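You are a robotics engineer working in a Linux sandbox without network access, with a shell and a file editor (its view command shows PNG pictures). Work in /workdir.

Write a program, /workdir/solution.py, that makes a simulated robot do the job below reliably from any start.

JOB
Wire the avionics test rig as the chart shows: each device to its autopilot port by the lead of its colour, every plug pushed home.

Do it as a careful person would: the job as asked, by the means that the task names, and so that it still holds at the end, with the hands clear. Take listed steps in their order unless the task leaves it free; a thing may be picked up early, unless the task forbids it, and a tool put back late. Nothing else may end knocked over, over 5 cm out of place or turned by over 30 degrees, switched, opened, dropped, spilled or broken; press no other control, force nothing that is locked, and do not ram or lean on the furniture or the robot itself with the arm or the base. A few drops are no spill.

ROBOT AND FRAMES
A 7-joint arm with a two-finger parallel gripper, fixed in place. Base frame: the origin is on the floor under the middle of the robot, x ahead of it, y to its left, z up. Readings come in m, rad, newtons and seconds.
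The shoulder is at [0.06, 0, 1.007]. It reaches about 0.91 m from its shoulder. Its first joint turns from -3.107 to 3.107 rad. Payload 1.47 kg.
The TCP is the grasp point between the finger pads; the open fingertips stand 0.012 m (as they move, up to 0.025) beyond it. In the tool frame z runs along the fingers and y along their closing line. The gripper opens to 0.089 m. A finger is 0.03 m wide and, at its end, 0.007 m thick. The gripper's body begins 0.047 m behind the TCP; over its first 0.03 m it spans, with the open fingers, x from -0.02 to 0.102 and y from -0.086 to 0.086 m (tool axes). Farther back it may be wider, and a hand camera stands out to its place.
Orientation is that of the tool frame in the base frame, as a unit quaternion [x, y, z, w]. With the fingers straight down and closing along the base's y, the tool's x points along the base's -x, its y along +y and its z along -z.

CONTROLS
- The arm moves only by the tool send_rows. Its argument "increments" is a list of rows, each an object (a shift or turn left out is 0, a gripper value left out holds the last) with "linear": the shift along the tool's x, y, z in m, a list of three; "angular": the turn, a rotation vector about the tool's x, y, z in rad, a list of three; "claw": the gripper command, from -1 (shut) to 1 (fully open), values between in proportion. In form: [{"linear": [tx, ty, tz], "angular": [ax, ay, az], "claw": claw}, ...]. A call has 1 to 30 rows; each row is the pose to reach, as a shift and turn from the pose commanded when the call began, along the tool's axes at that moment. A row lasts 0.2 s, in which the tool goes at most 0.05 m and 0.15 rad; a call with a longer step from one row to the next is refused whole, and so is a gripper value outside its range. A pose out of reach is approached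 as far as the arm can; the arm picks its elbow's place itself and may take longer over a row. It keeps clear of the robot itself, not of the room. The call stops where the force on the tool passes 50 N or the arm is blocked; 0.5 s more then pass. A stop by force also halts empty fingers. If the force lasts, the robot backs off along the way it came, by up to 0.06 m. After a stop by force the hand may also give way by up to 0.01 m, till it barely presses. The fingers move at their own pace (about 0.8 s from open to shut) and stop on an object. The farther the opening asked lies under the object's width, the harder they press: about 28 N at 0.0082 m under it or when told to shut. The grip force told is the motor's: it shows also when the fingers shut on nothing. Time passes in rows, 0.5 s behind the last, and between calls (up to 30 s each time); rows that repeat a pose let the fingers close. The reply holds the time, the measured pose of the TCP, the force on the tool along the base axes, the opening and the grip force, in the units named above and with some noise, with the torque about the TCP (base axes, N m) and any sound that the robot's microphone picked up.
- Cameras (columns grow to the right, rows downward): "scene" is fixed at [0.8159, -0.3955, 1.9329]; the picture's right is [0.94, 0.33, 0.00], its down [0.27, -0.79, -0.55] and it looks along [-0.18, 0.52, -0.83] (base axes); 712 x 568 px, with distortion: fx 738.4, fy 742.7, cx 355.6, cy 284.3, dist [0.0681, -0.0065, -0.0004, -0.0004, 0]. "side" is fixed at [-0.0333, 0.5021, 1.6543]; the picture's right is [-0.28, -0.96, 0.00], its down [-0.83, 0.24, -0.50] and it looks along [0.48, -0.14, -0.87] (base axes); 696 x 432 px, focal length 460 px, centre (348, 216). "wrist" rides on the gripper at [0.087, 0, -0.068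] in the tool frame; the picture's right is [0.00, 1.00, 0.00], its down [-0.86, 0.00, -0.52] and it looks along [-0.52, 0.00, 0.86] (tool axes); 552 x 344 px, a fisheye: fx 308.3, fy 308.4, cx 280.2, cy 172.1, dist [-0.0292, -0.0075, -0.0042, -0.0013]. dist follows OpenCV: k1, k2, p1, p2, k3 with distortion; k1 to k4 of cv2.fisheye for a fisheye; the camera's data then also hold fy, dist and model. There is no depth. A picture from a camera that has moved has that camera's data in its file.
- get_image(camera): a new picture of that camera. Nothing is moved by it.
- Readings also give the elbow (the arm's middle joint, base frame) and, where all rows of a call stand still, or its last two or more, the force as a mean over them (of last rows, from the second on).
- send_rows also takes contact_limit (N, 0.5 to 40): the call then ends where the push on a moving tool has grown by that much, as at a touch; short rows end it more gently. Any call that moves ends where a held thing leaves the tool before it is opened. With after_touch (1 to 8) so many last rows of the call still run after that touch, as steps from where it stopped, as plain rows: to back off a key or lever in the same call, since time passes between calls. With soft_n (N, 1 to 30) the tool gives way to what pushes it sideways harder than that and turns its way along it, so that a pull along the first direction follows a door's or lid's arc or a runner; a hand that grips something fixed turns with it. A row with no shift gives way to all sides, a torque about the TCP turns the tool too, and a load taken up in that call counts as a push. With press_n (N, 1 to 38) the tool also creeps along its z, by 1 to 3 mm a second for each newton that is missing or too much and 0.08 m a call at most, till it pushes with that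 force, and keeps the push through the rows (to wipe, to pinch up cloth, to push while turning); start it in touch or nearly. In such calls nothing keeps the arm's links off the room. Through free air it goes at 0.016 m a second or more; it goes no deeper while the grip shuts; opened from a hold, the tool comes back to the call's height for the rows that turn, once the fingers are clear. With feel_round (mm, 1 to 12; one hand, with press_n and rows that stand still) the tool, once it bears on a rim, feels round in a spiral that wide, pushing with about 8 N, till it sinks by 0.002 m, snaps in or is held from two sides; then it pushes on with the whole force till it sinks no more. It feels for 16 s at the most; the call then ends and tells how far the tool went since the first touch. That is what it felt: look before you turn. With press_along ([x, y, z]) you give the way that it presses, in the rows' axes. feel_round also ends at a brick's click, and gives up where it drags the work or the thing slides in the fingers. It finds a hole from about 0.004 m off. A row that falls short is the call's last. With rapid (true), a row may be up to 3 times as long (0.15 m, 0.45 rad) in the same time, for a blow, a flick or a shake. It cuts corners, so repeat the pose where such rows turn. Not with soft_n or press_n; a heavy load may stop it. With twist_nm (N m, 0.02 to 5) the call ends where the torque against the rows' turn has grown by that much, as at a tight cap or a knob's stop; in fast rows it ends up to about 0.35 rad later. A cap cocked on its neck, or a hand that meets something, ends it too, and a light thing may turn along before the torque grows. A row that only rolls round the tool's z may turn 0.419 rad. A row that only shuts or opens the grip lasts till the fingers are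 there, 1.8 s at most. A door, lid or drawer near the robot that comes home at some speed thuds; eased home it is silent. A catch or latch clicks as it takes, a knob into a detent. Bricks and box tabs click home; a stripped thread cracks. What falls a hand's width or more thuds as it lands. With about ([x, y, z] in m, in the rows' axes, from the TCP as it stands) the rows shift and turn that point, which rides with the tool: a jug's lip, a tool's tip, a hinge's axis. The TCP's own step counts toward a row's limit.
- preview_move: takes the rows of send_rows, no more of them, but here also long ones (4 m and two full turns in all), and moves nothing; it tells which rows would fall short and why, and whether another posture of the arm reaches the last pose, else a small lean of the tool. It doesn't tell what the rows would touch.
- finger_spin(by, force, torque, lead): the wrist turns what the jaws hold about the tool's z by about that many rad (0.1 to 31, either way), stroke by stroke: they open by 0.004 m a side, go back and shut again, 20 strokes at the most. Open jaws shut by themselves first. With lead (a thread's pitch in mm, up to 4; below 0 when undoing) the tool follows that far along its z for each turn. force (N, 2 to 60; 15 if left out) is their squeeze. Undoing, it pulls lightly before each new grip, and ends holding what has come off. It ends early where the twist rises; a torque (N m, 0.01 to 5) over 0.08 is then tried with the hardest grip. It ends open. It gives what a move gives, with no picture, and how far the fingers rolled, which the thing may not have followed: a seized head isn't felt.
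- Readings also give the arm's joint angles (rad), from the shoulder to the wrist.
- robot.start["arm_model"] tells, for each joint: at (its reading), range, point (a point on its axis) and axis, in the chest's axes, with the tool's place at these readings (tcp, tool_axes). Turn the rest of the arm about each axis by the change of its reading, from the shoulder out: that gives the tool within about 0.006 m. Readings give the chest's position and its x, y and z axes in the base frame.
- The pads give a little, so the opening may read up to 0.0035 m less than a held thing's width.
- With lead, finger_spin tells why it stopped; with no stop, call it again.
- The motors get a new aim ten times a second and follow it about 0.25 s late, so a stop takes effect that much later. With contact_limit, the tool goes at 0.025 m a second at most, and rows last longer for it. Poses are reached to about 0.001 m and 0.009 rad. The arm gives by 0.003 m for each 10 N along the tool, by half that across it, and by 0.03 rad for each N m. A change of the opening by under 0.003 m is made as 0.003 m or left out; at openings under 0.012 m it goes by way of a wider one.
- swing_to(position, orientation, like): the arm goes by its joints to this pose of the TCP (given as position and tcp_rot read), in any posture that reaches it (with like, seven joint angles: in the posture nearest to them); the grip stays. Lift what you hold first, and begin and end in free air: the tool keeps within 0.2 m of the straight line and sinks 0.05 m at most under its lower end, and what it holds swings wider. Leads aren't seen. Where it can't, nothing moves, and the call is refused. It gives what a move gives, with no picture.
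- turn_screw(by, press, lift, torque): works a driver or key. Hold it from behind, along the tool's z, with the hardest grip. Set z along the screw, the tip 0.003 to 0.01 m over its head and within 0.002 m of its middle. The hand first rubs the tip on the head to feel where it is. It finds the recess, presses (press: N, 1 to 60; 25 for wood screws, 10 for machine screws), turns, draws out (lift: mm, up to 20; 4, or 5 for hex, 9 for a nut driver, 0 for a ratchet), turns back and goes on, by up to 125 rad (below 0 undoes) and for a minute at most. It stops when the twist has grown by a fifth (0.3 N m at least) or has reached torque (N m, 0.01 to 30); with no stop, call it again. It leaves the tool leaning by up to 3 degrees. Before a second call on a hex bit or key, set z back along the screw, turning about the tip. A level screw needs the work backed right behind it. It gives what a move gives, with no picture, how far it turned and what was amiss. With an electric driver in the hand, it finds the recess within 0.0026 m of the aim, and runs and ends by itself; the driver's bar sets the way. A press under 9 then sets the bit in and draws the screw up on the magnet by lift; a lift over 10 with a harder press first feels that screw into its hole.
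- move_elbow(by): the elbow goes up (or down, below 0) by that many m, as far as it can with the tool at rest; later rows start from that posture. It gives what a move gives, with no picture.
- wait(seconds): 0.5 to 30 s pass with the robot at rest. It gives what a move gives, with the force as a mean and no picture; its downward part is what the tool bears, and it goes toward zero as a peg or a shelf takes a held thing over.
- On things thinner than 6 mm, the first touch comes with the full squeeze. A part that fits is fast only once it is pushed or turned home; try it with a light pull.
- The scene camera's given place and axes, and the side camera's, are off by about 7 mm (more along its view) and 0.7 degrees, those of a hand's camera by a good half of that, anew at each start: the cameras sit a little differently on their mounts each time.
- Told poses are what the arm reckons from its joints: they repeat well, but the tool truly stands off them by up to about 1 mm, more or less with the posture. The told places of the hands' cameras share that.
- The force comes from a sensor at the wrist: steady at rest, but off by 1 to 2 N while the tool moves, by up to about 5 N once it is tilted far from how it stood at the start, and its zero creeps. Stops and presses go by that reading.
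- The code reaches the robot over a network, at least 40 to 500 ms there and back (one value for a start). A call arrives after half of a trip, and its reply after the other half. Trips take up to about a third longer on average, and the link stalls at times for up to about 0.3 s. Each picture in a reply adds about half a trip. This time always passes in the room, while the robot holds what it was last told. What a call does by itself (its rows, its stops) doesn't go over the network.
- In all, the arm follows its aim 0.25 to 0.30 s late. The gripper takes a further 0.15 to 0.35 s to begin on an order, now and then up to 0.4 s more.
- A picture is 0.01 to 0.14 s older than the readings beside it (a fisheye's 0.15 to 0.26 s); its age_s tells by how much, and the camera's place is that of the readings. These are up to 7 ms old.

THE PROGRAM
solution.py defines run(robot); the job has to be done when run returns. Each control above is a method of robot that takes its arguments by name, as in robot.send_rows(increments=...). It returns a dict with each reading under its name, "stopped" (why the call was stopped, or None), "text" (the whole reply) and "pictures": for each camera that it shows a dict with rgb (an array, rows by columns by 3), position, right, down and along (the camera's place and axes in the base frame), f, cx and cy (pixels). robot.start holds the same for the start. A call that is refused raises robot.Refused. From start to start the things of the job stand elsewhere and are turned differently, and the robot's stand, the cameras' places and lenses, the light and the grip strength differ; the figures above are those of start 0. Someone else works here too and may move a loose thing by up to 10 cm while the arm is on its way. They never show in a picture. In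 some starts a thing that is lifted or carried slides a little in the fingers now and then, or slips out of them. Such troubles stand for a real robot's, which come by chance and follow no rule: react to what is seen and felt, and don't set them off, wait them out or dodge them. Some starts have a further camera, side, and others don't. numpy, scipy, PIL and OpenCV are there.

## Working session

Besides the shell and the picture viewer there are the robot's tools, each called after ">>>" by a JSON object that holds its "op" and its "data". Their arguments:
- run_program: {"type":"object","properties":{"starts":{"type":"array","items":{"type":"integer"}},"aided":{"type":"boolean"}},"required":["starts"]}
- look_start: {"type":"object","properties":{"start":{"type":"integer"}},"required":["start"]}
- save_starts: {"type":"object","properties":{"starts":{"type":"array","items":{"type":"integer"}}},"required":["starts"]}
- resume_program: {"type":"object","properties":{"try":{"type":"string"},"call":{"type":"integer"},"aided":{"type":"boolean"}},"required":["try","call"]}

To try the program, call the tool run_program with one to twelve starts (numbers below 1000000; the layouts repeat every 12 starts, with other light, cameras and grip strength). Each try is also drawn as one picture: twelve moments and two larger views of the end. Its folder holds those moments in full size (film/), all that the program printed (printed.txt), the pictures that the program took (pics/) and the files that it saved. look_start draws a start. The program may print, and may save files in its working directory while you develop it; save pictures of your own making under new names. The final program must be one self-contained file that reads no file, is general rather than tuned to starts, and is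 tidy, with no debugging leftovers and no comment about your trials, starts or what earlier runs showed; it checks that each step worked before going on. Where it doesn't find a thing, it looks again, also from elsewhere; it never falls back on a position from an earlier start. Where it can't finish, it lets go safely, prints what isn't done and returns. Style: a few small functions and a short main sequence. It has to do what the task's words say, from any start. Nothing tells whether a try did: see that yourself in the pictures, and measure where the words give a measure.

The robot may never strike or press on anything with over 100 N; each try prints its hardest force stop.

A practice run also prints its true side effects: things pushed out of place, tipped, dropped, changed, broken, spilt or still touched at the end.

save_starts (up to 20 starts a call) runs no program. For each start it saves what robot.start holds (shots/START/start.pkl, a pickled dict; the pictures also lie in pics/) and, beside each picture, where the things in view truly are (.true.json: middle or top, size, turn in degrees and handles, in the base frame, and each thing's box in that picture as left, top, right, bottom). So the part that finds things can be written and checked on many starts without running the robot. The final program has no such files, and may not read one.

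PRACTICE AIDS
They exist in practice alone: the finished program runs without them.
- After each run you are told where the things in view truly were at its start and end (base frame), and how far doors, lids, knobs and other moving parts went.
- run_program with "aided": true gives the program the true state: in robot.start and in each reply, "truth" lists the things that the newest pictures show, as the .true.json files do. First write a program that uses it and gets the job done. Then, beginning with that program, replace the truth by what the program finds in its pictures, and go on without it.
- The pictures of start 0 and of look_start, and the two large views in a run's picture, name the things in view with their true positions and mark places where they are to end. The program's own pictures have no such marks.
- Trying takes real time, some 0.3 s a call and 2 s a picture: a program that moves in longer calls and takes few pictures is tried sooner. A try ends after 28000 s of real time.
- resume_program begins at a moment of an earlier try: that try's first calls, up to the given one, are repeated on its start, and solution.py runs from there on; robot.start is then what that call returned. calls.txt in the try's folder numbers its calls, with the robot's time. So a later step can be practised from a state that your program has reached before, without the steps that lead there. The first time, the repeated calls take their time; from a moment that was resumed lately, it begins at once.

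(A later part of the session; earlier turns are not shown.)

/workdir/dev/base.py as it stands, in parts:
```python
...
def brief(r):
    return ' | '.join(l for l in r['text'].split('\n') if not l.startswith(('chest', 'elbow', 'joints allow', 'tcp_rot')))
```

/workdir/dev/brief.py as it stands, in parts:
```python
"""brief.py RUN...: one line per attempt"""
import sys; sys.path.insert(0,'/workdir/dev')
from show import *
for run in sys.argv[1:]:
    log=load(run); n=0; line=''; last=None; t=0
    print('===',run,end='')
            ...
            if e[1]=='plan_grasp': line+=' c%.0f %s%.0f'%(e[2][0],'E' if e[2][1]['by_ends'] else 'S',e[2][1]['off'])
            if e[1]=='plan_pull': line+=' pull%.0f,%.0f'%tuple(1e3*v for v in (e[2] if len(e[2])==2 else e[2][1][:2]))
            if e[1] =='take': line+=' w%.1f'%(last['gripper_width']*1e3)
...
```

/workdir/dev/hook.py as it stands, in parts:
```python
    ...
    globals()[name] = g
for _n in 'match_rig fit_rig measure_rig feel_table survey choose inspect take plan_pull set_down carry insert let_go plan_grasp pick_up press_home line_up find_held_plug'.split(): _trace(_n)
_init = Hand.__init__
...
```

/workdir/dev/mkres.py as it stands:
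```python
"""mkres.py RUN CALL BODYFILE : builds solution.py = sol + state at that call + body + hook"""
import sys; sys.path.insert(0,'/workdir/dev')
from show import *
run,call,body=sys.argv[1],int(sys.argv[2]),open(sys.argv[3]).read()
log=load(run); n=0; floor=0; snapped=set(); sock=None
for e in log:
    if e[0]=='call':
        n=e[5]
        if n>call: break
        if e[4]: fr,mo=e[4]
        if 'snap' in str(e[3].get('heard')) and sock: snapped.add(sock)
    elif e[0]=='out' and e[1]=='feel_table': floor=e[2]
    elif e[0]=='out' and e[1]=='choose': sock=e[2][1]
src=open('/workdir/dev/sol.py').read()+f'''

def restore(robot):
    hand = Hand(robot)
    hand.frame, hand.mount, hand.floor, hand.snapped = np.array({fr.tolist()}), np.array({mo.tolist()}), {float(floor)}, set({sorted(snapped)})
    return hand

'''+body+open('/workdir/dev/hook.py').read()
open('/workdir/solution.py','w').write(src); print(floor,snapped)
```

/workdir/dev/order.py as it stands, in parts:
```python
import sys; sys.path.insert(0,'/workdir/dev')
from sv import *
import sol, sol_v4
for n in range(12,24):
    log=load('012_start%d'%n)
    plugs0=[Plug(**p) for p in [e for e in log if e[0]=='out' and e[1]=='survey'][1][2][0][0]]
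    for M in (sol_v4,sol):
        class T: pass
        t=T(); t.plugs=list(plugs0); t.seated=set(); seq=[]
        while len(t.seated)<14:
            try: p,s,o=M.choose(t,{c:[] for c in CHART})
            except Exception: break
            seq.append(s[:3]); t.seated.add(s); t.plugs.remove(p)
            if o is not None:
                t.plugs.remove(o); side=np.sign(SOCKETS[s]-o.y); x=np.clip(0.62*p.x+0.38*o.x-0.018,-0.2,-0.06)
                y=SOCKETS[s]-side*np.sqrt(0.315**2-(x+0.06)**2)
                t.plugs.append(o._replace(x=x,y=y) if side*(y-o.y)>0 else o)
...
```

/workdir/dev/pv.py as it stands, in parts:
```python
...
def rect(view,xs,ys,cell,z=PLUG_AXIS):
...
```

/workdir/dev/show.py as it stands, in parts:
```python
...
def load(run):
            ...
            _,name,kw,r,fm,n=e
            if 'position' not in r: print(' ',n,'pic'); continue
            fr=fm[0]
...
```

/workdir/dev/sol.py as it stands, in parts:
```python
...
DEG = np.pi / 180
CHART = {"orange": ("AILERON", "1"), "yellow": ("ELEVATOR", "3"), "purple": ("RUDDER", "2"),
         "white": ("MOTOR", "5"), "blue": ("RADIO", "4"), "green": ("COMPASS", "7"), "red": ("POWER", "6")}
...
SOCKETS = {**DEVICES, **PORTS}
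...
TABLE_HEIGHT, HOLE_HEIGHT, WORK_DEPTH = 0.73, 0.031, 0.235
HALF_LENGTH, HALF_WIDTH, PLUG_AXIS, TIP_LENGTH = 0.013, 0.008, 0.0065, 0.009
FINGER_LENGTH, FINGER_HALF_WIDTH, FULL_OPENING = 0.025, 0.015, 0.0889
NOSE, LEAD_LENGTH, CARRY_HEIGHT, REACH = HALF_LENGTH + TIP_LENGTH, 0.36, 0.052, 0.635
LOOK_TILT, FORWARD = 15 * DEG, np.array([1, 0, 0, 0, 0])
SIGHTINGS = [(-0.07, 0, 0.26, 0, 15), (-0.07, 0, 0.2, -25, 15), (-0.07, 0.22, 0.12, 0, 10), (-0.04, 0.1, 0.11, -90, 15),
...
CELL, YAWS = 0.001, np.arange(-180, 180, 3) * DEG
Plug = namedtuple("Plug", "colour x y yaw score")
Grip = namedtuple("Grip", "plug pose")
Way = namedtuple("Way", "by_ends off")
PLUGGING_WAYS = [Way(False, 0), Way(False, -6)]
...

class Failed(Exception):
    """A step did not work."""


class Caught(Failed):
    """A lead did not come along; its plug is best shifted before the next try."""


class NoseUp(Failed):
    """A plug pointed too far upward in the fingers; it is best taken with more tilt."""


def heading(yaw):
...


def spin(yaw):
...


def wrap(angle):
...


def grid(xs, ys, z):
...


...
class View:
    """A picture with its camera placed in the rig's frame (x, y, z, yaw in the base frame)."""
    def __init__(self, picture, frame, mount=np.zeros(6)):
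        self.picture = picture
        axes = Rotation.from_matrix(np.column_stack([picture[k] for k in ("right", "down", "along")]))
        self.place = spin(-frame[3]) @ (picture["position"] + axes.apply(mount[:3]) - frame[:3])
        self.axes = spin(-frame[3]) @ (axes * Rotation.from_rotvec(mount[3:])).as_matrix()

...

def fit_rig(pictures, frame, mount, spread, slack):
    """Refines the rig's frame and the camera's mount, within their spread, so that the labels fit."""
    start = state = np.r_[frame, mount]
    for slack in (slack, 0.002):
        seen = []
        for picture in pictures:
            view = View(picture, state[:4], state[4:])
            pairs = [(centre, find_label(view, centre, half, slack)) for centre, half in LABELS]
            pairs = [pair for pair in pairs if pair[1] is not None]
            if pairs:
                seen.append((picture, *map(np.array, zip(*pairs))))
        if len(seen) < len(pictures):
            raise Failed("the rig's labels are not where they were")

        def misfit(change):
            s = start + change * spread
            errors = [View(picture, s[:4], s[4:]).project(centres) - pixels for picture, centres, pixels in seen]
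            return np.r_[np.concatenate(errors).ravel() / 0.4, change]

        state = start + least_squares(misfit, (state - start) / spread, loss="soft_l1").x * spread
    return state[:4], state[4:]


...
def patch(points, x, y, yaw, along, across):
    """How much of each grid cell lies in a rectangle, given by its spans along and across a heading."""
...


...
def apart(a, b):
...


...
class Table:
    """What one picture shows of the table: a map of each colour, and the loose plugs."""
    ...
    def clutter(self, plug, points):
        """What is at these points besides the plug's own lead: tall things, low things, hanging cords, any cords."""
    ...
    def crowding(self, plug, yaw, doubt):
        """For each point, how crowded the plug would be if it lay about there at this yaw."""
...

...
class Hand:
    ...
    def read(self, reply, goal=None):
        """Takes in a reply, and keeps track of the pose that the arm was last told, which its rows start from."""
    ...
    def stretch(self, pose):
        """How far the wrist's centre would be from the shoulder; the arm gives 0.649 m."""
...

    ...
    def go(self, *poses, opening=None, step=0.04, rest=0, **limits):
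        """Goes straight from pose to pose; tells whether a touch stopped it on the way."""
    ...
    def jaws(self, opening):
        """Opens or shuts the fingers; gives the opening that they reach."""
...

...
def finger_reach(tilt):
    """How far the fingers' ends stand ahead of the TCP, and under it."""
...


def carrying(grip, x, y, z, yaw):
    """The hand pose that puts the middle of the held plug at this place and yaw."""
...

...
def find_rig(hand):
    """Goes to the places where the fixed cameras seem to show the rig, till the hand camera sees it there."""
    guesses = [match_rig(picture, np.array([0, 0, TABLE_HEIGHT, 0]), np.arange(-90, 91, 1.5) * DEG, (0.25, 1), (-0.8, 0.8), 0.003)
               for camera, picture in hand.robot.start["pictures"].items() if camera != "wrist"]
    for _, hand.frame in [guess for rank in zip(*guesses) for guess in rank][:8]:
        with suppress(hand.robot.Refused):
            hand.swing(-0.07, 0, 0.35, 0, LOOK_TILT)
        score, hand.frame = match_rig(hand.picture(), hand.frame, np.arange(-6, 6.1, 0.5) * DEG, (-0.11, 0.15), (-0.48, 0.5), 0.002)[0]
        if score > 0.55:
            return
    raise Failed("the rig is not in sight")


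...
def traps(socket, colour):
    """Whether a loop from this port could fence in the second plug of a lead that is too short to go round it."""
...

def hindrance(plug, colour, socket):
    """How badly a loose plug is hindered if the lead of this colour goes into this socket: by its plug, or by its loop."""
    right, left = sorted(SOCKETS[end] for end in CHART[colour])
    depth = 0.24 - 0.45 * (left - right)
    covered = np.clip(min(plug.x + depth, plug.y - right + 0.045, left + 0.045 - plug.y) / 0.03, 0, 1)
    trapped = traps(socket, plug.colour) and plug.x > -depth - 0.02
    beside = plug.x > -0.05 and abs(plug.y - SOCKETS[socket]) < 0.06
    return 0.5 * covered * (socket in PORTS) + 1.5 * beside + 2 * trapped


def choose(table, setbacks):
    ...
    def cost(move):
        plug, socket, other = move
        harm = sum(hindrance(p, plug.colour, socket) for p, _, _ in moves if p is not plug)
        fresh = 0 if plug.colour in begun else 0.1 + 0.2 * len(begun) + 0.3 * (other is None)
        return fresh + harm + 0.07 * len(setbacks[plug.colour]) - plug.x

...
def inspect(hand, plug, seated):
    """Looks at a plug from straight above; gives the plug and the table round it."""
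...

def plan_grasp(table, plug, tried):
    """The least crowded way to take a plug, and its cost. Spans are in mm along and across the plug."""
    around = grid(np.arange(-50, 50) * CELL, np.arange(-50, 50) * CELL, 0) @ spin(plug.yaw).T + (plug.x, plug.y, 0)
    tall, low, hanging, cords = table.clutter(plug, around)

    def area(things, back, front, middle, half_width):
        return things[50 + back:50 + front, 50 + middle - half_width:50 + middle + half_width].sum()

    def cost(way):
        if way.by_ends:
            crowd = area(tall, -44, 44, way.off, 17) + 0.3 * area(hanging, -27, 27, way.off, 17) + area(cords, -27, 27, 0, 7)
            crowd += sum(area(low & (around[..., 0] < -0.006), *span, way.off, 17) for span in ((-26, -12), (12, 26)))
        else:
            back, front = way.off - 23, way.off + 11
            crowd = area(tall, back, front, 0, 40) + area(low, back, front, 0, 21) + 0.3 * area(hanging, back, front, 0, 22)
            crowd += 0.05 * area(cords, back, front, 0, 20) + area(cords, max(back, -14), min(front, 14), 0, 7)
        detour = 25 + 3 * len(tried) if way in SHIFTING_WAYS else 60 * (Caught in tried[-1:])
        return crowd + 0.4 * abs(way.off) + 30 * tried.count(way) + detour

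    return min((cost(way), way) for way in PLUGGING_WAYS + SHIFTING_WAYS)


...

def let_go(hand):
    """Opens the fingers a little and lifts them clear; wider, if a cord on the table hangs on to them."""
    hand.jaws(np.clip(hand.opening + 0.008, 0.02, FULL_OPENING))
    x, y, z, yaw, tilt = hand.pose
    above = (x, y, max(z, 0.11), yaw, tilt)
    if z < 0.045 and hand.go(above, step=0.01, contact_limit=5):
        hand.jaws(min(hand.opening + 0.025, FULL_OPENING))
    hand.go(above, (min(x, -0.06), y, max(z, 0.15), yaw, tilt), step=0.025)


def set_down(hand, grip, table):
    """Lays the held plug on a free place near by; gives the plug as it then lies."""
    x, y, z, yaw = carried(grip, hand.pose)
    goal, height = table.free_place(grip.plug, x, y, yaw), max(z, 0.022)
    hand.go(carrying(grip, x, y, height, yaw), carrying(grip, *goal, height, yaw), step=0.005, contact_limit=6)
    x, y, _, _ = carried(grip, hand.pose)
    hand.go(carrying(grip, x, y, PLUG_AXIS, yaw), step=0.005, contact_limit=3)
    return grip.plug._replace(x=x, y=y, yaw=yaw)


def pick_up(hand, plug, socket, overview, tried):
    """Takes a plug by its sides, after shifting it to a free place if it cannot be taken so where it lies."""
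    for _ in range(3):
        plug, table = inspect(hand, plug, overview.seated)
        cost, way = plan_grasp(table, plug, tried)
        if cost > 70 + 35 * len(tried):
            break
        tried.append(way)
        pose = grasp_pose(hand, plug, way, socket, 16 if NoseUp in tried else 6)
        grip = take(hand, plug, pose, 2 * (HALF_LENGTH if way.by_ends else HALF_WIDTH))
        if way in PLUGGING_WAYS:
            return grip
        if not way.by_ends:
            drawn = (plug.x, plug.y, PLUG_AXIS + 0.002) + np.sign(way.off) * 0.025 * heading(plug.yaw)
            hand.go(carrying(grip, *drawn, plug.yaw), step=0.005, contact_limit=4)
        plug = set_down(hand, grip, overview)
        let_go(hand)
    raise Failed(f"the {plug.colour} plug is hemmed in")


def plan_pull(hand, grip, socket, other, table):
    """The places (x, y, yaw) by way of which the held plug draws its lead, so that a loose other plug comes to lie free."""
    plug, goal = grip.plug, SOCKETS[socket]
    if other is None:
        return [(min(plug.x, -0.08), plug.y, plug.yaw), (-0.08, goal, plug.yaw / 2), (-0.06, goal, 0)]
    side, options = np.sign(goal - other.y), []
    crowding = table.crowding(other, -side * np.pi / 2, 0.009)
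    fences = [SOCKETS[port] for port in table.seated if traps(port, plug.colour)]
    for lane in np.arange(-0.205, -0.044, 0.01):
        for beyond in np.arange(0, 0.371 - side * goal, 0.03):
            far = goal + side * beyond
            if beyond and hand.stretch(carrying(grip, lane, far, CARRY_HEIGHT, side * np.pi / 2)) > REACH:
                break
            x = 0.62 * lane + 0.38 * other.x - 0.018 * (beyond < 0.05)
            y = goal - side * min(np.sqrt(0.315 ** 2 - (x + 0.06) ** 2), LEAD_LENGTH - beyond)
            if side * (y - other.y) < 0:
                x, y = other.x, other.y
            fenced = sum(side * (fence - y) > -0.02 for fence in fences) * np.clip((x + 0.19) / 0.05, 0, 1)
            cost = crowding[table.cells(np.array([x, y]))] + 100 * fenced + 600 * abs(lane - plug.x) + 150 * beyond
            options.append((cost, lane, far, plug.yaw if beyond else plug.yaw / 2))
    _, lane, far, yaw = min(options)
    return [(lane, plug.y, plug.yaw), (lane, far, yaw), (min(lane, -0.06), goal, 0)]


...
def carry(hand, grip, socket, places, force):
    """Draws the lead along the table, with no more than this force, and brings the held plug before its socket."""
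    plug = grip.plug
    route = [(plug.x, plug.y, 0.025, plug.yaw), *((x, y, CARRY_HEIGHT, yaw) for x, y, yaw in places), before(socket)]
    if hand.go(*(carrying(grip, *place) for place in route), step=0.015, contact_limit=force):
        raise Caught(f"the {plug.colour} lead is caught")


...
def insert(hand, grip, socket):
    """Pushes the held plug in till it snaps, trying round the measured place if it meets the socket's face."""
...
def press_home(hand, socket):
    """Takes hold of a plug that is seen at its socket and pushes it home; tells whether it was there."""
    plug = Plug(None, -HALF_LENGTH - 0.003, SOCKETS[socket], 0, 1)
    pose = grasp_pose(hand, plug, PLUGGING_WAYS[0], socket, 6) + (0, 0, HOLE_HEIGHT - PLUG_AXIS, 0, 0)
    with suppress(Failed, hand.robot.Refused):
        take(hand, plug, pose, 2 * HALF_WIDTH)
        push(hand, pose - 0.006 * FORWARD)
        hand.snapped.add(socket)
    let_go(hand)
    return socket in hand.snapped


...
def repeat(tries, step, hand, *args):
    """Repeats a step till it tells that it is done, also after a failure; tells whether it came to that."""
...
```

>>> {"op": "resume_program", "data": {"try": "runs/013_start33", "call": 43, "aided": true}}

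```text
start 33: the program ran to its end; ended at 305 s after 129 calls; force stops 0; side effects: none; picture: runs/015_start33/film.png
truly, at the start (base frame, m): orange lead middle [0.553, -0.273, 0.732]; orange plug middle [0.55, -0.093, 0.736], turned 1.0 degrees; orange plug middle [0.556, -0.452, 0.736], turned -179.0 degrees; yellow lead middle [0.631, -0.244, 0.732]; yellow plug middle [0.666, -0.068, 0.736], turned -11.0 degrees; yellow plug middle [0.597, -0.42, 0.736], turned 169.0 degrees; purple lead middle [0.515, -0.249, 0.732]; purple plug middle [0.51, -0.069, 0.736], turned 2.0 degrees; purple plug middle [0.521, -0.428, 0.736], turned -178.0 degrees; white lead middle [0.561, 0.187, 0.732]; white plug middle [0.558, 0.366, 0.736], turned 1.0 degrees; white plug middle [0.564, 0.008, 0.736], turned -179.0 degrees; blue lead middle [0.559, 0.116, 0.737]; blue plug middle [0.539, 0.295, 0.736], turned 8.0 degrees; blue plug middle [0.59, -0.059, 0.736], turned -172.0 degrees; green lead middle [0.672, 0.211, 0.732]
truly, at the end (base frame, m): orange lead middle [0.553, -0.273, 0.732]; orange plug middle [0.55, -0.093, 0.736], turned 1.0 degrees; orange plug middle [0.556, -0.452, 0.736], turned -179.0 degrees; yellow lead middle [0.624, -0.243, 0.732]; yellow plug middle [0.64, -0.063, 0.736], turned -9.0 degrees; yellow plug middle [0.597, -0.42, 0.736], turned 169.0 degrees; purple lead middle [0.514, -0.231, 0.732]; purple plug middle [0.504, -0.049, 0.736], turned 4.0 degrees; purple plug middle [0.521, -0.413, 0.736], turned -178.0 degrees; white lead middle [0.562, 0.187, 0.732]; white plug middle [0.558, 0.366, 0.736], turned 1.0 degrees; white plug middle [0.565, 0.008, 0.736], turned -179.0 degrees; blue lead middle [0.567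, 0.116, 0.736]; blue plug middle [0.539, 0.295, 0.736], turned 8.0 degrees; blue plug middle [0.593, -0.062, 0.736], turned 173.0 degrees; green lead middle [0.667, 0.229, 0.732]
purple 90 0 3 wish [-30.  -2.   0.]
 touch True 13.1 [0.1, 0.1, 0.7]
 end [-29.3  -1.5  -0.3   2.8  -1.4] [1.0, 0.7, 2.6] None
 moved -26 -2 3 1.4726398
purple -90 90 3 wish [30.  3.  0.]
 touch True 13.0 [-0.8, 1.0, 3.3]
 end [28.9  3.2 -0.2  0.  -8.4] [-1.8, 0.0, 3.7] None
 moved 21 2 0 1.4792775
purple 0 0 3 wish [-3. 30.  0.]
 touch True 13.0 [-0.3, 0.5, 0.6]
 end [-3.5 29.5 -0.1 -2.8 -8.2] [0.4, -1.0, 2.5] None
 moved -1 20 -3 1.472
green 180 0 3 wish [ 8. 29.  0.]
 touch True 13.1 [-0.1, 0.5, 0.5]
 end [ 6.8 29.   0.   0.  -1.2] [-0.3, -1.2, 3.6] None
 moved 7 21 0 1.4620293
yellow 90 0 6 wish [-29.   6.   0.]
 touch True 13.3 [0.1, 0.9, 0.2]
 end [-26.1   5.4  -0.5   1.5   0.6] [2.9, -0.3, 6.4] None
 moved -26 5 3 1.4205155
white 90 0 3 wish [30.  3.  0.]
 touch True 15.9 [-0.1, 0.3, 1.5]
 end [29.9  3.  -2.8  0.  -3.1] [-2.3, -0.2, 4.5] None
 moved 2 2 -6 1.5106854
real 632
```

```bash
cd /workdir; cp dev/sol.py dev/sol_v5b.py; python - <<'EOF'
import re
s=open('dev/sol.py').read()
def rep(a,b,n=1):
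    global s
    assert s.count(a)==n,(a,s.count(a)); s=s.replace(a,b)
def between(a,b,new):
    global s
    i=s.index(a); j=s.index(b,i); s=s[:i]+new+s[j:]
between('Way = namedtuple','\n\nclass Failed','''
# Where the fingers meet a plug (u along it, v across it, in mm), and how far they slide it; with no slide they take it.
Way = namedtuple("Way", "u v du dv")
GRASPS = [Way(0, 0, 0, 0), Way(-6, 0, 0, 0)]
SLIDES = [Way(12 * np.cos(a), 5 * np.sin(a), far * np.cos(a), far * np.sin(a))
          for a in np.arange(0, 360, 30) * DEG for far in (18, 30, 45)]
ROLLS = [Way(0, 10.5 * side, 0, 20 * side) for side in (1, -1)]
''')
between('class Caught','class NoseUp','''class OnItsSide(Failed):
    """A plug lies on its narrow side; it has to be rolled over."""


''')
between('def plan_grasp','def let_go','''def plan_way(table, plug, tried):
    """The least crowded way to take a plug, where it lies or after sliding it. Spans are in mm along and across the plug."""
    around = grid(np.arange(-90, 90) * CELL, np.arange(-90, 90) * CELL, 0) @ spin(plug.yaw).T + (plug.x, plug.y, 0)
    tall, low, hanging, cords = table.clutter(plug, around)
    on_top = cords & (patch(around, plug.x, plug.y, plug.yaw, (-0.014, 0.014), (-0.007, 0.007)) > 0)

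    def area(things, u, v, half_length, half_width):
        i, j = 90 + round(u), 90 + round(v)
        return things[i - half_length:i + half_length, j - half_width:j + half_width].sum()

    def crowd(u, v):
        return (area(tall, u - 6, v, 17, 40) + area(low, u - 6, v, 17, 21) + 0.3 * area(hanging, u - 6, v, 17, 22)
                + 0.05 * area(cords, u - 6, v, 17, 20))

    def cost(way):
        u, v, du, dv = way
        if way in GRASPS:
            return crowd(u, v) + area(on_top, u - 6, v, 17, 7) - 0.4 * u
        under = area(tall, u, v, 17, 9) + 0.3 * area((low | on_top) & (around[..., 0] < -0.006), u, v, 15, 7)
        swept = np.mean([area(low, 2 + k * du, k * dv, 20, 7) for k in (0.3, 0.6, 1)])
        there = crowd(du, dv) + area(cords, du, dv, 14, 7) / 2 + 5 * area(around[..., 0] < -WORK_DEPTH, du, dv, 3, 3)
        return 15 + under + (swept + there) / 2 + 0.25 * np.hypot(du, dv)

    return min(ROLLS if OnItsSide in tried[-1:] else GRASPS + SLIDES, key=lambda way: cost(way) + 30 * tried.count(way))


def slide(hand, plug, way):
    """Presses lightly on a plug with the shut fingertips and slides it. Pressed at its very edge, it rolls over."""
    spot, shift = (spin(plug.yaw) @ (u, v, 0) / 1000 for u, v in (way[:2], way[2:]))
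    top = np.r_[(plug.x, plug.y, hand.floor + FINGER_LENGTH + 2 * PLUG_AXIS) + spot, wrap(2 * plug.yaw) / 2, 0]
    hand.go(top + 0.05 * UP, opening=0, rest=4)
    hand.go(top + 0.025 * UP)
    if hand.go(top - 0.004 * UP, step=0.003, contact_limit=3) and hand.pose[2] < top[2] + 0.01:
        pressed = np.r_[top[:2], hand.pose[2] - 0.001, top[3:]]
        hand.go(pressed, pressed + (*shift, 0, 0), step=0.003, press_n=4)
    hand.go(hand.pose + 0.08 * UP, step=0.02)
    hand.jaws(FULL_OPENING)
    return plug._replace(x=plug.x + shift[0] / 2, y=plug.y + shift[1] / 2)


def grasp_pose(hand, plug, way, socket, least_tilt):
    """The hand's pose for taking a plug by its sides, with as little tilt as the reach allows."""
    for tilt in np.arange(least_tilt, 36, 2) * DEG:
        front, under = finger_reach(tilt)
        height = hand.floor + under + np.clip(0.009 - 2 * FINGER_HALF_WIDTH * np.sin(tilt), 0.001, 0.0045)
        place = (plug.x, plug.y, height) + (HALF_LENGTH - 0.004 - front + way.u / 1000) * heading(plug.yaw)
        pose = np.r_[place, plug.yaw, tilt]
        seated = carrying(Grip(plug, pose), -HALF_LENGTH, SOCKETS[socket], HOLE_HEIGHT, 0)
        if max(hand.stretch(pose), hand.stretch(seated)) < REACH:
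            break
    return pose


def take(hand, plug, pose):
    """Comes down on a plug and shuts the fingers on it."""
    hand.go(pose + 0.055 * UP, opening=2 * HALF_WIDTH + 0.01, rest=4)
    hand.go(pose + 0.03 * UP)
    if hand.go(pose, step=0.005, contact_limit=3) and hand.pose[2] > pose[2] + 0.0035:
        raise Failed(f"something is in the way at the {plug.colour} plug")
    if abs(hand.jaws(0) - 2 * PLUG_AXIS) < 0.0008:
        raise OnItsSide(f"the {plug.colour} plug lies on its side")
    if abs(hand.opening - 2 * HALF_WIDTH) > 0.0018:
        raise Failed(f"the {plug.colour} plug does not lie right in the fingers")
    return Grip(plug, np.r_[pose[:2], hand.pose[2], pose[3:]])


''')
between('def pick_up','def plan_pull','''def pick_up(hand, plug, socket, seated, tried):
    """Takes a plug by its sides, after sliding it to a freer place if it cannot be taken where it lies."""
    for _ in range(4):
        plug, table = inspect(hand, plug, seated)
        way = plan_way(table, plug, tried)
        if way in GRASPS:
            tried.append(way)
            return take(hand, plug, grasp_pose(hand, plug, way, socket, 16 if NoseUp in tried else 6))
        tried.append(way)
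        plug = slide(hand, plug, way)
    raise Failed(f"the {plug.colour} plug is hemmed in")


'''.replace('''        if way in GRASPS:
            tried.append(way)
''','''        tried.append(way)
        if way in GRASPS:
''').replace('''        tried.append(way)
        plug = slide''','''        plug = slide'''))
rep('LOOK_TILT, FORWARD = 15 * DEG, np.array([1, 0, 0, 0, 0])','LOOK_TILT, FORWARD, UP = 15 * DEG, np.array([1, 0, 0, 0, 0]), np.array([0, 0, 1, 0, 0])')
rep('raise Caught(','raise Failed(')
rep('PLUGGING_WAYS[0]','GRASPS[0]')
rep('take(hand, plug, pose, 2 * HALF_WIDTH)','take(hand, plug, pose)')
rep('(0, 0, HOLE_HEIGHT - PLUG_AXIS, 0, 0)','(HOLE_HEIGHT - PLUG_AXIS) * UP')
rep('pick_up(hand, plug, socket, overview, tried)','pick_up(hand, plug, socket, overview.seated, tried)')
rep('''    """Lays the held plug on a free place near by; gives the plug as it then lies."""''','''    """Lays the held plug on a free place near by."""''')
rep('''    return grip.plug._replace(x=x, y=y, yaw=yaw)
''','')
rep('''            x = 0.62 * lane + 0.38 * other.x - 0.018 * (beyond < 0.05)
''','''            follows = 1 - np.exp(-max(abs(far - other.y) - 0.33, 0) / 0.43)
            x = other.x + follows * (lane - 0.045 * (beyond < 0.05) - other.x)
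''')
rep('crowding(other, -side * np.pi / 2, 0.009)','crowding(other, -side * np.pi / 2, 0.011)')
rep('def hindrance(plug, colour, socket):','def hindrance(plug, begun, colour, socket):')
rep('traps(socket, plug.colour) and plug.x > -depth - 0.02','traps(socket, plug.colour) and (begun or plug.x > -depth - 0.02)')
rep('hindrance(p, plug.colour, socket)','hindrance(p, p.colour in begun, plug.colour, socket)')
rep('''        if score > 0.55:
            return
    raise Failed("the rig is not in sight")''','''        seen.append((score, hand.frame))
        if score > 0.62:
            break
    score, hand.frame = max(seen, key=lambda match: match[0])
    if score < 0.45:
        raise Failed("the rig is not in sight")''')
rep('''    for _, hand.frame in [guess''','''    seen = []
    for _, hand.frame in [guess''')
open('dev/sol.py','w').write(s)

h=open('dev/hook.py').read()
h=h.replace("'match_rig fit_rig","'slide plan_way find_rig fit_rig")
open('dev/hook.py','w').write(h)
b=open('dev/brief.py').read()
b=b.replace("            if e[1]=='plan_pull'","            if e[1]=='plan_way': line+=' G%.0f'%e[2]['u'] if not(e[2]['du'] or e[2]['dv']) else ' SL(%.0f,%.0f)'%(e[2]['du'],e[2]['dv'])\n            if e[1]=='plan_pull'")
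b=b.replace("log=load(run); n=0; line=''; last=None; t=0","log=load(run); n=0; line=''; last=None; t=0; lastfit=None")
open('dev/brief.py','w').write(b)
b=open('dev/show.py').read()
b=b.replace("if 'position' not in r:","if 'position' not in r or not fm:")
open('dev/show.py','w').write(b)
EOF
python dev/order.py | awk '{k=$1; $1=""; $2=""; if(k==p && $0!=q) {print k" old"q; print k" new"$0} p=k;q=$0}'
cat > dev/t30.py <<'EOF'
"""replays plan_way on the logged inspect pictures"""
import sys; sys.path.insert(0,'/workdir/dev')
from show import *
from pv import rect
ims=[]
for run in sys.argv[2:]:
    log=load(run); pic=None; prev=None
    for k,e in enumerate(log):
        if e[0]=='call':
            n=e[5]
            if 'position' not in e[3] and e[4]: pic=e[3]['pictures']['wrist']; fm=e[4]
        if e[0]=='in' and e[1]=='plan_grasp':
            plug=Plug(**e[2][1]); seated=e[2][0][1]; c,w=log[k+1][2]
            v=View(pic,*fm); t=Table(v,plug.x+np.array([-0.12,0.12]),plug.y+np.array([-0.12,0.12]),seated)
            way=plan_way(t,plug,[])
            if prev and prev.colour==plug.colour and apart(prev,plug)<0.004: continue
            prev=plug
            if c>24 or way not in GRASPS:
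                R=0.07; sc=0.0006
                im=np.ascontiguousarray(rect(v,(plug.x-R,plug.x+R),(plug.y-R,plug.y+R),sc))
                def px(u,vv):
                    p=spin(plug.yaw)@(u,vv,0)/1000; return [int((R-p[1])/sc),int((R-p[0])/sc)]
                def box(u,vv,a,b,col): cv2.polylines(im,[np.array([px(u+i*a,vv+j*b) for i,j in((1,1),(1,-1),(-1,-1),(-1,1))])],True,col,1)
                if way in GRASPS: box(way.u-6,0,15,20,(0,255,255))
                else: box(way.u,way.v,15,7,(0,0,0)); box(way.du,way.dv,13,8,(255,0,255))
                cv2.putText(im,'%s:%d c%.0f %s%d'%(run[-2:],n,c,'E' if w['by_ends'] else 'S',w['off']),(2,12),0,0.4,(255,0,255),1); ims.append(im)
print(len(ims)); cols=8; ims=[np.pad(i[:232,:232],((0,2),(0,2),(0,0))) for i in ims[:48]]
while len(ims)%cols: ims.append(ims[0]*0)
cv2.imwrite(sys.argv[1],np.vstack([np.hstack(ims[i:i+cols]) for i in range(0,len(ims),cols)])[...,::-1])
EOF
python dev/t30.py tmp/a.png 013_start{24,25,27,28,29,30,31,32,33,34,35}
```

```text
12 old  ELE COM 7 3 POW 6 AIL 1 5 MOT RUD 2 RAD 4
12 new  COM 7 3 POW 6 AIL 1 5 MOT RUD 2 RAD 4
13 old  COM 7 AIL 1 POW 6 ELE 3 5 MOT RAD 4 RUD 2
13 new  7 AIL 1 POW 6 ELE 3 5 MOT RAD 4 RUD 2
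14 old  ELE COM 7 3 5 MOT AIL 1 RAD 4 RUD 2 POW 6
14 new  COM 7 3 5 MOT AIL RAD 4 1 RUD 2 POW 6
15 old  COM 7 ELE POW 6 3 AIL 1 5 MOT RUD 2 RAD 4
15 new  7 ELE POW 6 3 AIL 1 5 MOT RUD 2 RAD 4
16 old  ELE COM 7 POW 3 6 5 MOT AIL 1 RAD 4 RUD 2
16 new  COM 7 POW 3 6 5 MOT AIL 1 RAD 4 RUD 2
17 old  COM 7 ELE POW 6 3 AIL 1 5 MOT RUD 2 RAD 4
17 new  7 ELE POW 6 3 AIL 1 5 MOT RUD 2 RAD 4
18 old  COM ELE 7 3 POW 6 5 MOT AIL 1 RAD 4 RUD 2
18 new  ELE 7 3 POW 6 5 MOT AIL 1 RAD 4 RUD 2
19 old  ELE POW 3 COM 6 7 AIL 1 5 MOT RUD 2 RAD 4
19 new  POW COM 7 6 3 AIL 1 5 MOT RUD 2 RAD 4
20 old  POW ELE 6 COM 7 3 AIL 1 5 MOT RAD 4 RUD 2
20 new  ELE 6 COM 7 3 AIL 1 5 MOT RAD 4 RUD 2
21 old  ELE COM 7 POW 3 6 RAD 4 5 MOT AIL 1 RUD 2
21 new  COM 7 POW 3 6 RAD 4 5 MOT AIL 1 RUD 2
22 old  POW AIL 1 COM 7 6 ELE 3 5 MOT RAD 4 RUD 2
22 new  AIL 1 COM 7 6 ELE 3 5 MOT RAD 4 RUD 2
23 old  COM 7 ELE 3 POW 6 AIL 1 5 MOT RAD 4 RUD 2
23 new  7 ELE 3 POW 6 AIL 1 5 MOT RAD 4 RUD 2
47
```

View /workdir/tmp/a.png

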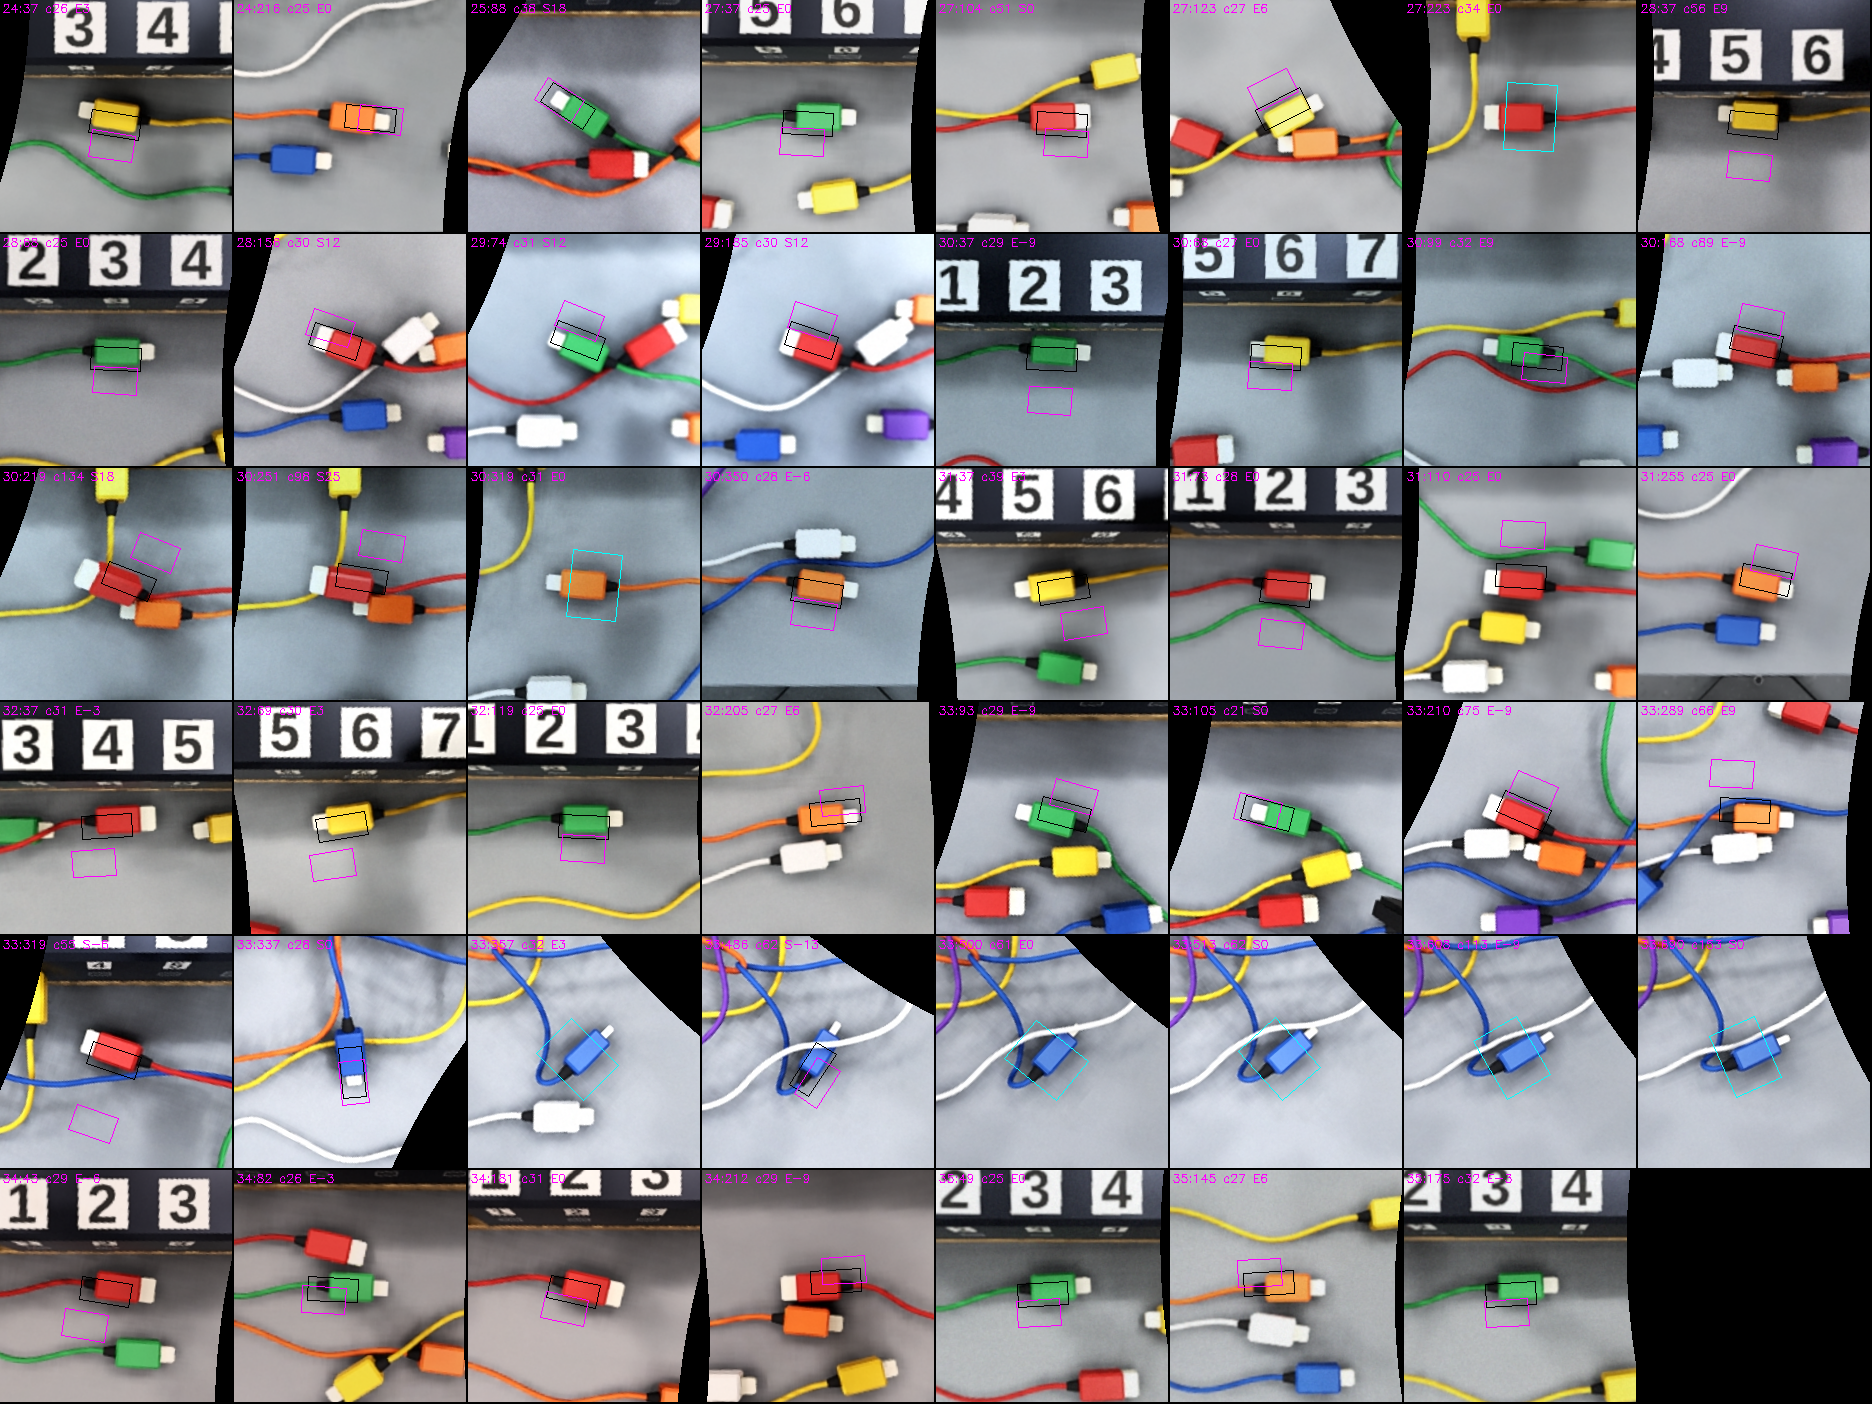

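```bash
cd /workdir; python - <<'EOF'
s=open('dev/sol.py').read()
a='''        swept = np.mean([area(low, 2 + k * du, k * dv, 20, 7) for k in (0.3, 0.6, 1)])
        there = crowd(du, dv) + area(cords, du, dv, 14, 7) / 2 + 5 * area(around[..., 0] < -WORK_DEPTH, du, dv, 3, 3)
'''
b='''        swept = np.mean([area(low | cords, 2 + k * du, k * dv, 18, 7) for k in (0.4, 0.7, 1)])
        there = crowd(du, dv) + 5 * area(around[..., 0] < -WORK_DEPTH, du, dv, 3, 3)
'''
assert a in s; open('dev/sol.py','w').write(s.replace(a,b))
EOF
cat > dev/x_go.py <<'EOF'
def run(robot):
    hand = restore(robot)
    setbacks = {colour: [] for colour in CHART}
    print(repeat(7, advance, hand, setbacks))
EOF
python dev/mkres.py 013_start33 483 dev/x_go.py; python dev/show.py 013_start33 480 484 | cut -c1-200
```

```text
0.0001715296016105046 {'COMPASS', '5', 'ELEVATOR', 'MOTOR', '7', '2', '6', '3', 'AILERON', 'RADIO', 'POWER', 'RUDDER', '1'}
  480 1013s -140.3 0.2 300.0 -0.2 14.9 w23.9 F 0 0 -0 J3=-0.1  swing_to   
  481 1016s -140.4 -0.1 299.8 -0.3 14.9 w88.3 F 0 1 -0 J3=-0.1     
  482 1017s -140.4 -0.0 299.8 -0.3 14.9 w88.3 F 0 1 -0 J3=-0.1  wait   
  483 pic
< survey b(-109,18,-33°,1.14) 1 2 3 5 6 7 AILERON COMPASS ELEVATOR MOTOR POWER RADIO RUDDER 
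< choose b(-109,18,-33°,1.14) 4
> pick_up b(-109,18,-33°,1.14) 4 b(-109,18,-33°,1.14) 1 2 3 5 6 7 AILERON COMPASS ELEVATOR MOTOR POWER RADIO RUDDER False 0 Caught True 3 Failed False -6 Failed False 0 Failed False -6 Failed
> inspect b(-109,18,-33°,1.14) 
  484 1020s -154.9 47.8 100.3 -32.8 15.0 w88.3 F 0 0 0 J3=-0.1  swing_to   
```

>>> {"op": "resume_program", "data": {"try": "runs/013_start33", "call": 483, "aided": true}}

```text
start 33: the program ran to its end; ended at 1346 s after 171 calls; force stops 0; side effects: none; picture: runs/016_start33/film.png
truly, at the start (base frame, m): orange lead middle [0.553, -0.273, 0.732]; orange plug middle [0.55, -0.093, 0.736], turned 1.0 degrees; orange plug middle [0.556, -0.452, 0.736], turned -179.0 degrees; yellow lead middle [0.631, -0.244, 0.732]; yellow plug middle [0.666, -0.068, 0.736], turned -11.0 degrees; yellow plug middle [0.597, -0.42, 0.736], turned 169.0 degrees; purple lead middle [0.515, -0.249, 0.732]; purple plug middle [0.51, -0.069, 0.736], turned 2.0 degrees; purple plug middle [0.521, -0.428, 0.736], turned -178.0 degrees; white lead middle [0.561, 0.187, 0.732]; white plug middle [0.558, 0.366, 0.736], turned 1.0 degrees; white plug middle [0.564, 0.008, 0.736], turned -179.0 degrees; blue lead middle [0.559, 0.116, 0.737]; blue plug middle [0.539, 0.295, 0.736], turned 8.0 degrees; blue plug middle [0.59, -0.059, 0.736], turned -172.0 degrees; green lead middle [0.672, 0.211, 0.732]
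truly, at the end (base frame, m): orange lead middle [0.617, 0.18, 0.744]; orange plug middle [0.697, 0.295, 0.76], turned -90.0 degrees; orange plug middle [0.697, 0.073, 0.76], turned -90.0 degrees; yellow lead middle [0.624, 0.119, 0.742]; yellow plug middle [0.697, 0.24, 0.76], turned -90.0 degrees; yellow plug middle [0.697, 0.001, 0.76], turned -90.0 degrees; purple lead middle [0.614, 0.121, 0.745]; purple plug middle [0.697, 0.185, 0.76], turned -90.0 degrees; purple plug middle [0.697, 0.037, 0.76], turned -90.0 degrees; white lead middle [0.589, 0.047, 0.74]; white plug middle [0.544, 0.22, 0.736], turned 5.0 degrees; white plug middle [0.697, -0.071, 0.76], turned -90.0 degrees; blue lead middle [0.609, -0.118, 0.747]; blue plug middle [0.697, -0.035, 0.76], turned -90.0 degrees; blue plug middle [0.697, -0.2, 0.76], turned -90.0 degrees; green lead middle [0.61, -0.185, 0.742]
something is in the way at the red plug
False
real 1260
```

```bash
cd /workdir; python dev/brief.py 016_start33 | cut -c1-260; python dev/sv.py tmp/a.png 3 016_start33 2>&1 | tail -1; ls runs/016_start33/pics | head -5
```

```text
=== 016_start33
9 1033s 2 p(-154,-49,-81°,1.47) G0 w16.1 pull-80,72 h0.5,1.3,-1.0 p2 [snap x-22]
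27 1072s 6 r(-90,13,81°,1.48) SL(-0,-18) r(-86,9,78°,1.46) SL(-9,-16) r(-74,-0,75°,1.46) G0 !take:at the red plug w26.5@51
58 1124s 6 r(-75,0,75°,1.46) SL(-16,-9) r(-68,-13,66°,1.46) G-6 w16.1 pull-80,-72 h-2.2,1.5,1.8 p-13 [snap x-30]
85 1175s AILERON o(-22,323,36°,1.27) SL(-9,16) o(-32,326,33°,1.34) G0 w16.1 pull-45,360 h-0.9,1.4,0.2 p-0 [snap x-20]
112 1225s 4 b(-191,110,111°,1.49) G0 w16.1 pull-80,0 h-3.9,1.6,-2.3 p1 [snap x-18]
130 1264s 1 o(-97,19,-87°,1.43) SL(9,16) o(-84,15,-81°,1.43) G0 w16.1 pull-80,108 h-0.5,1.3,-0.2 p0 [snap x-21]
157 1314s 5 w(-123,26,-48°,1.51) G0 w16.1 pull-125,-36 h0.2,1.2,-0.4 p0 [snap x-22]
539_wrist.json
539_wrist.png
542_wrist.json
542_wrist.png
545_wrist.json
```

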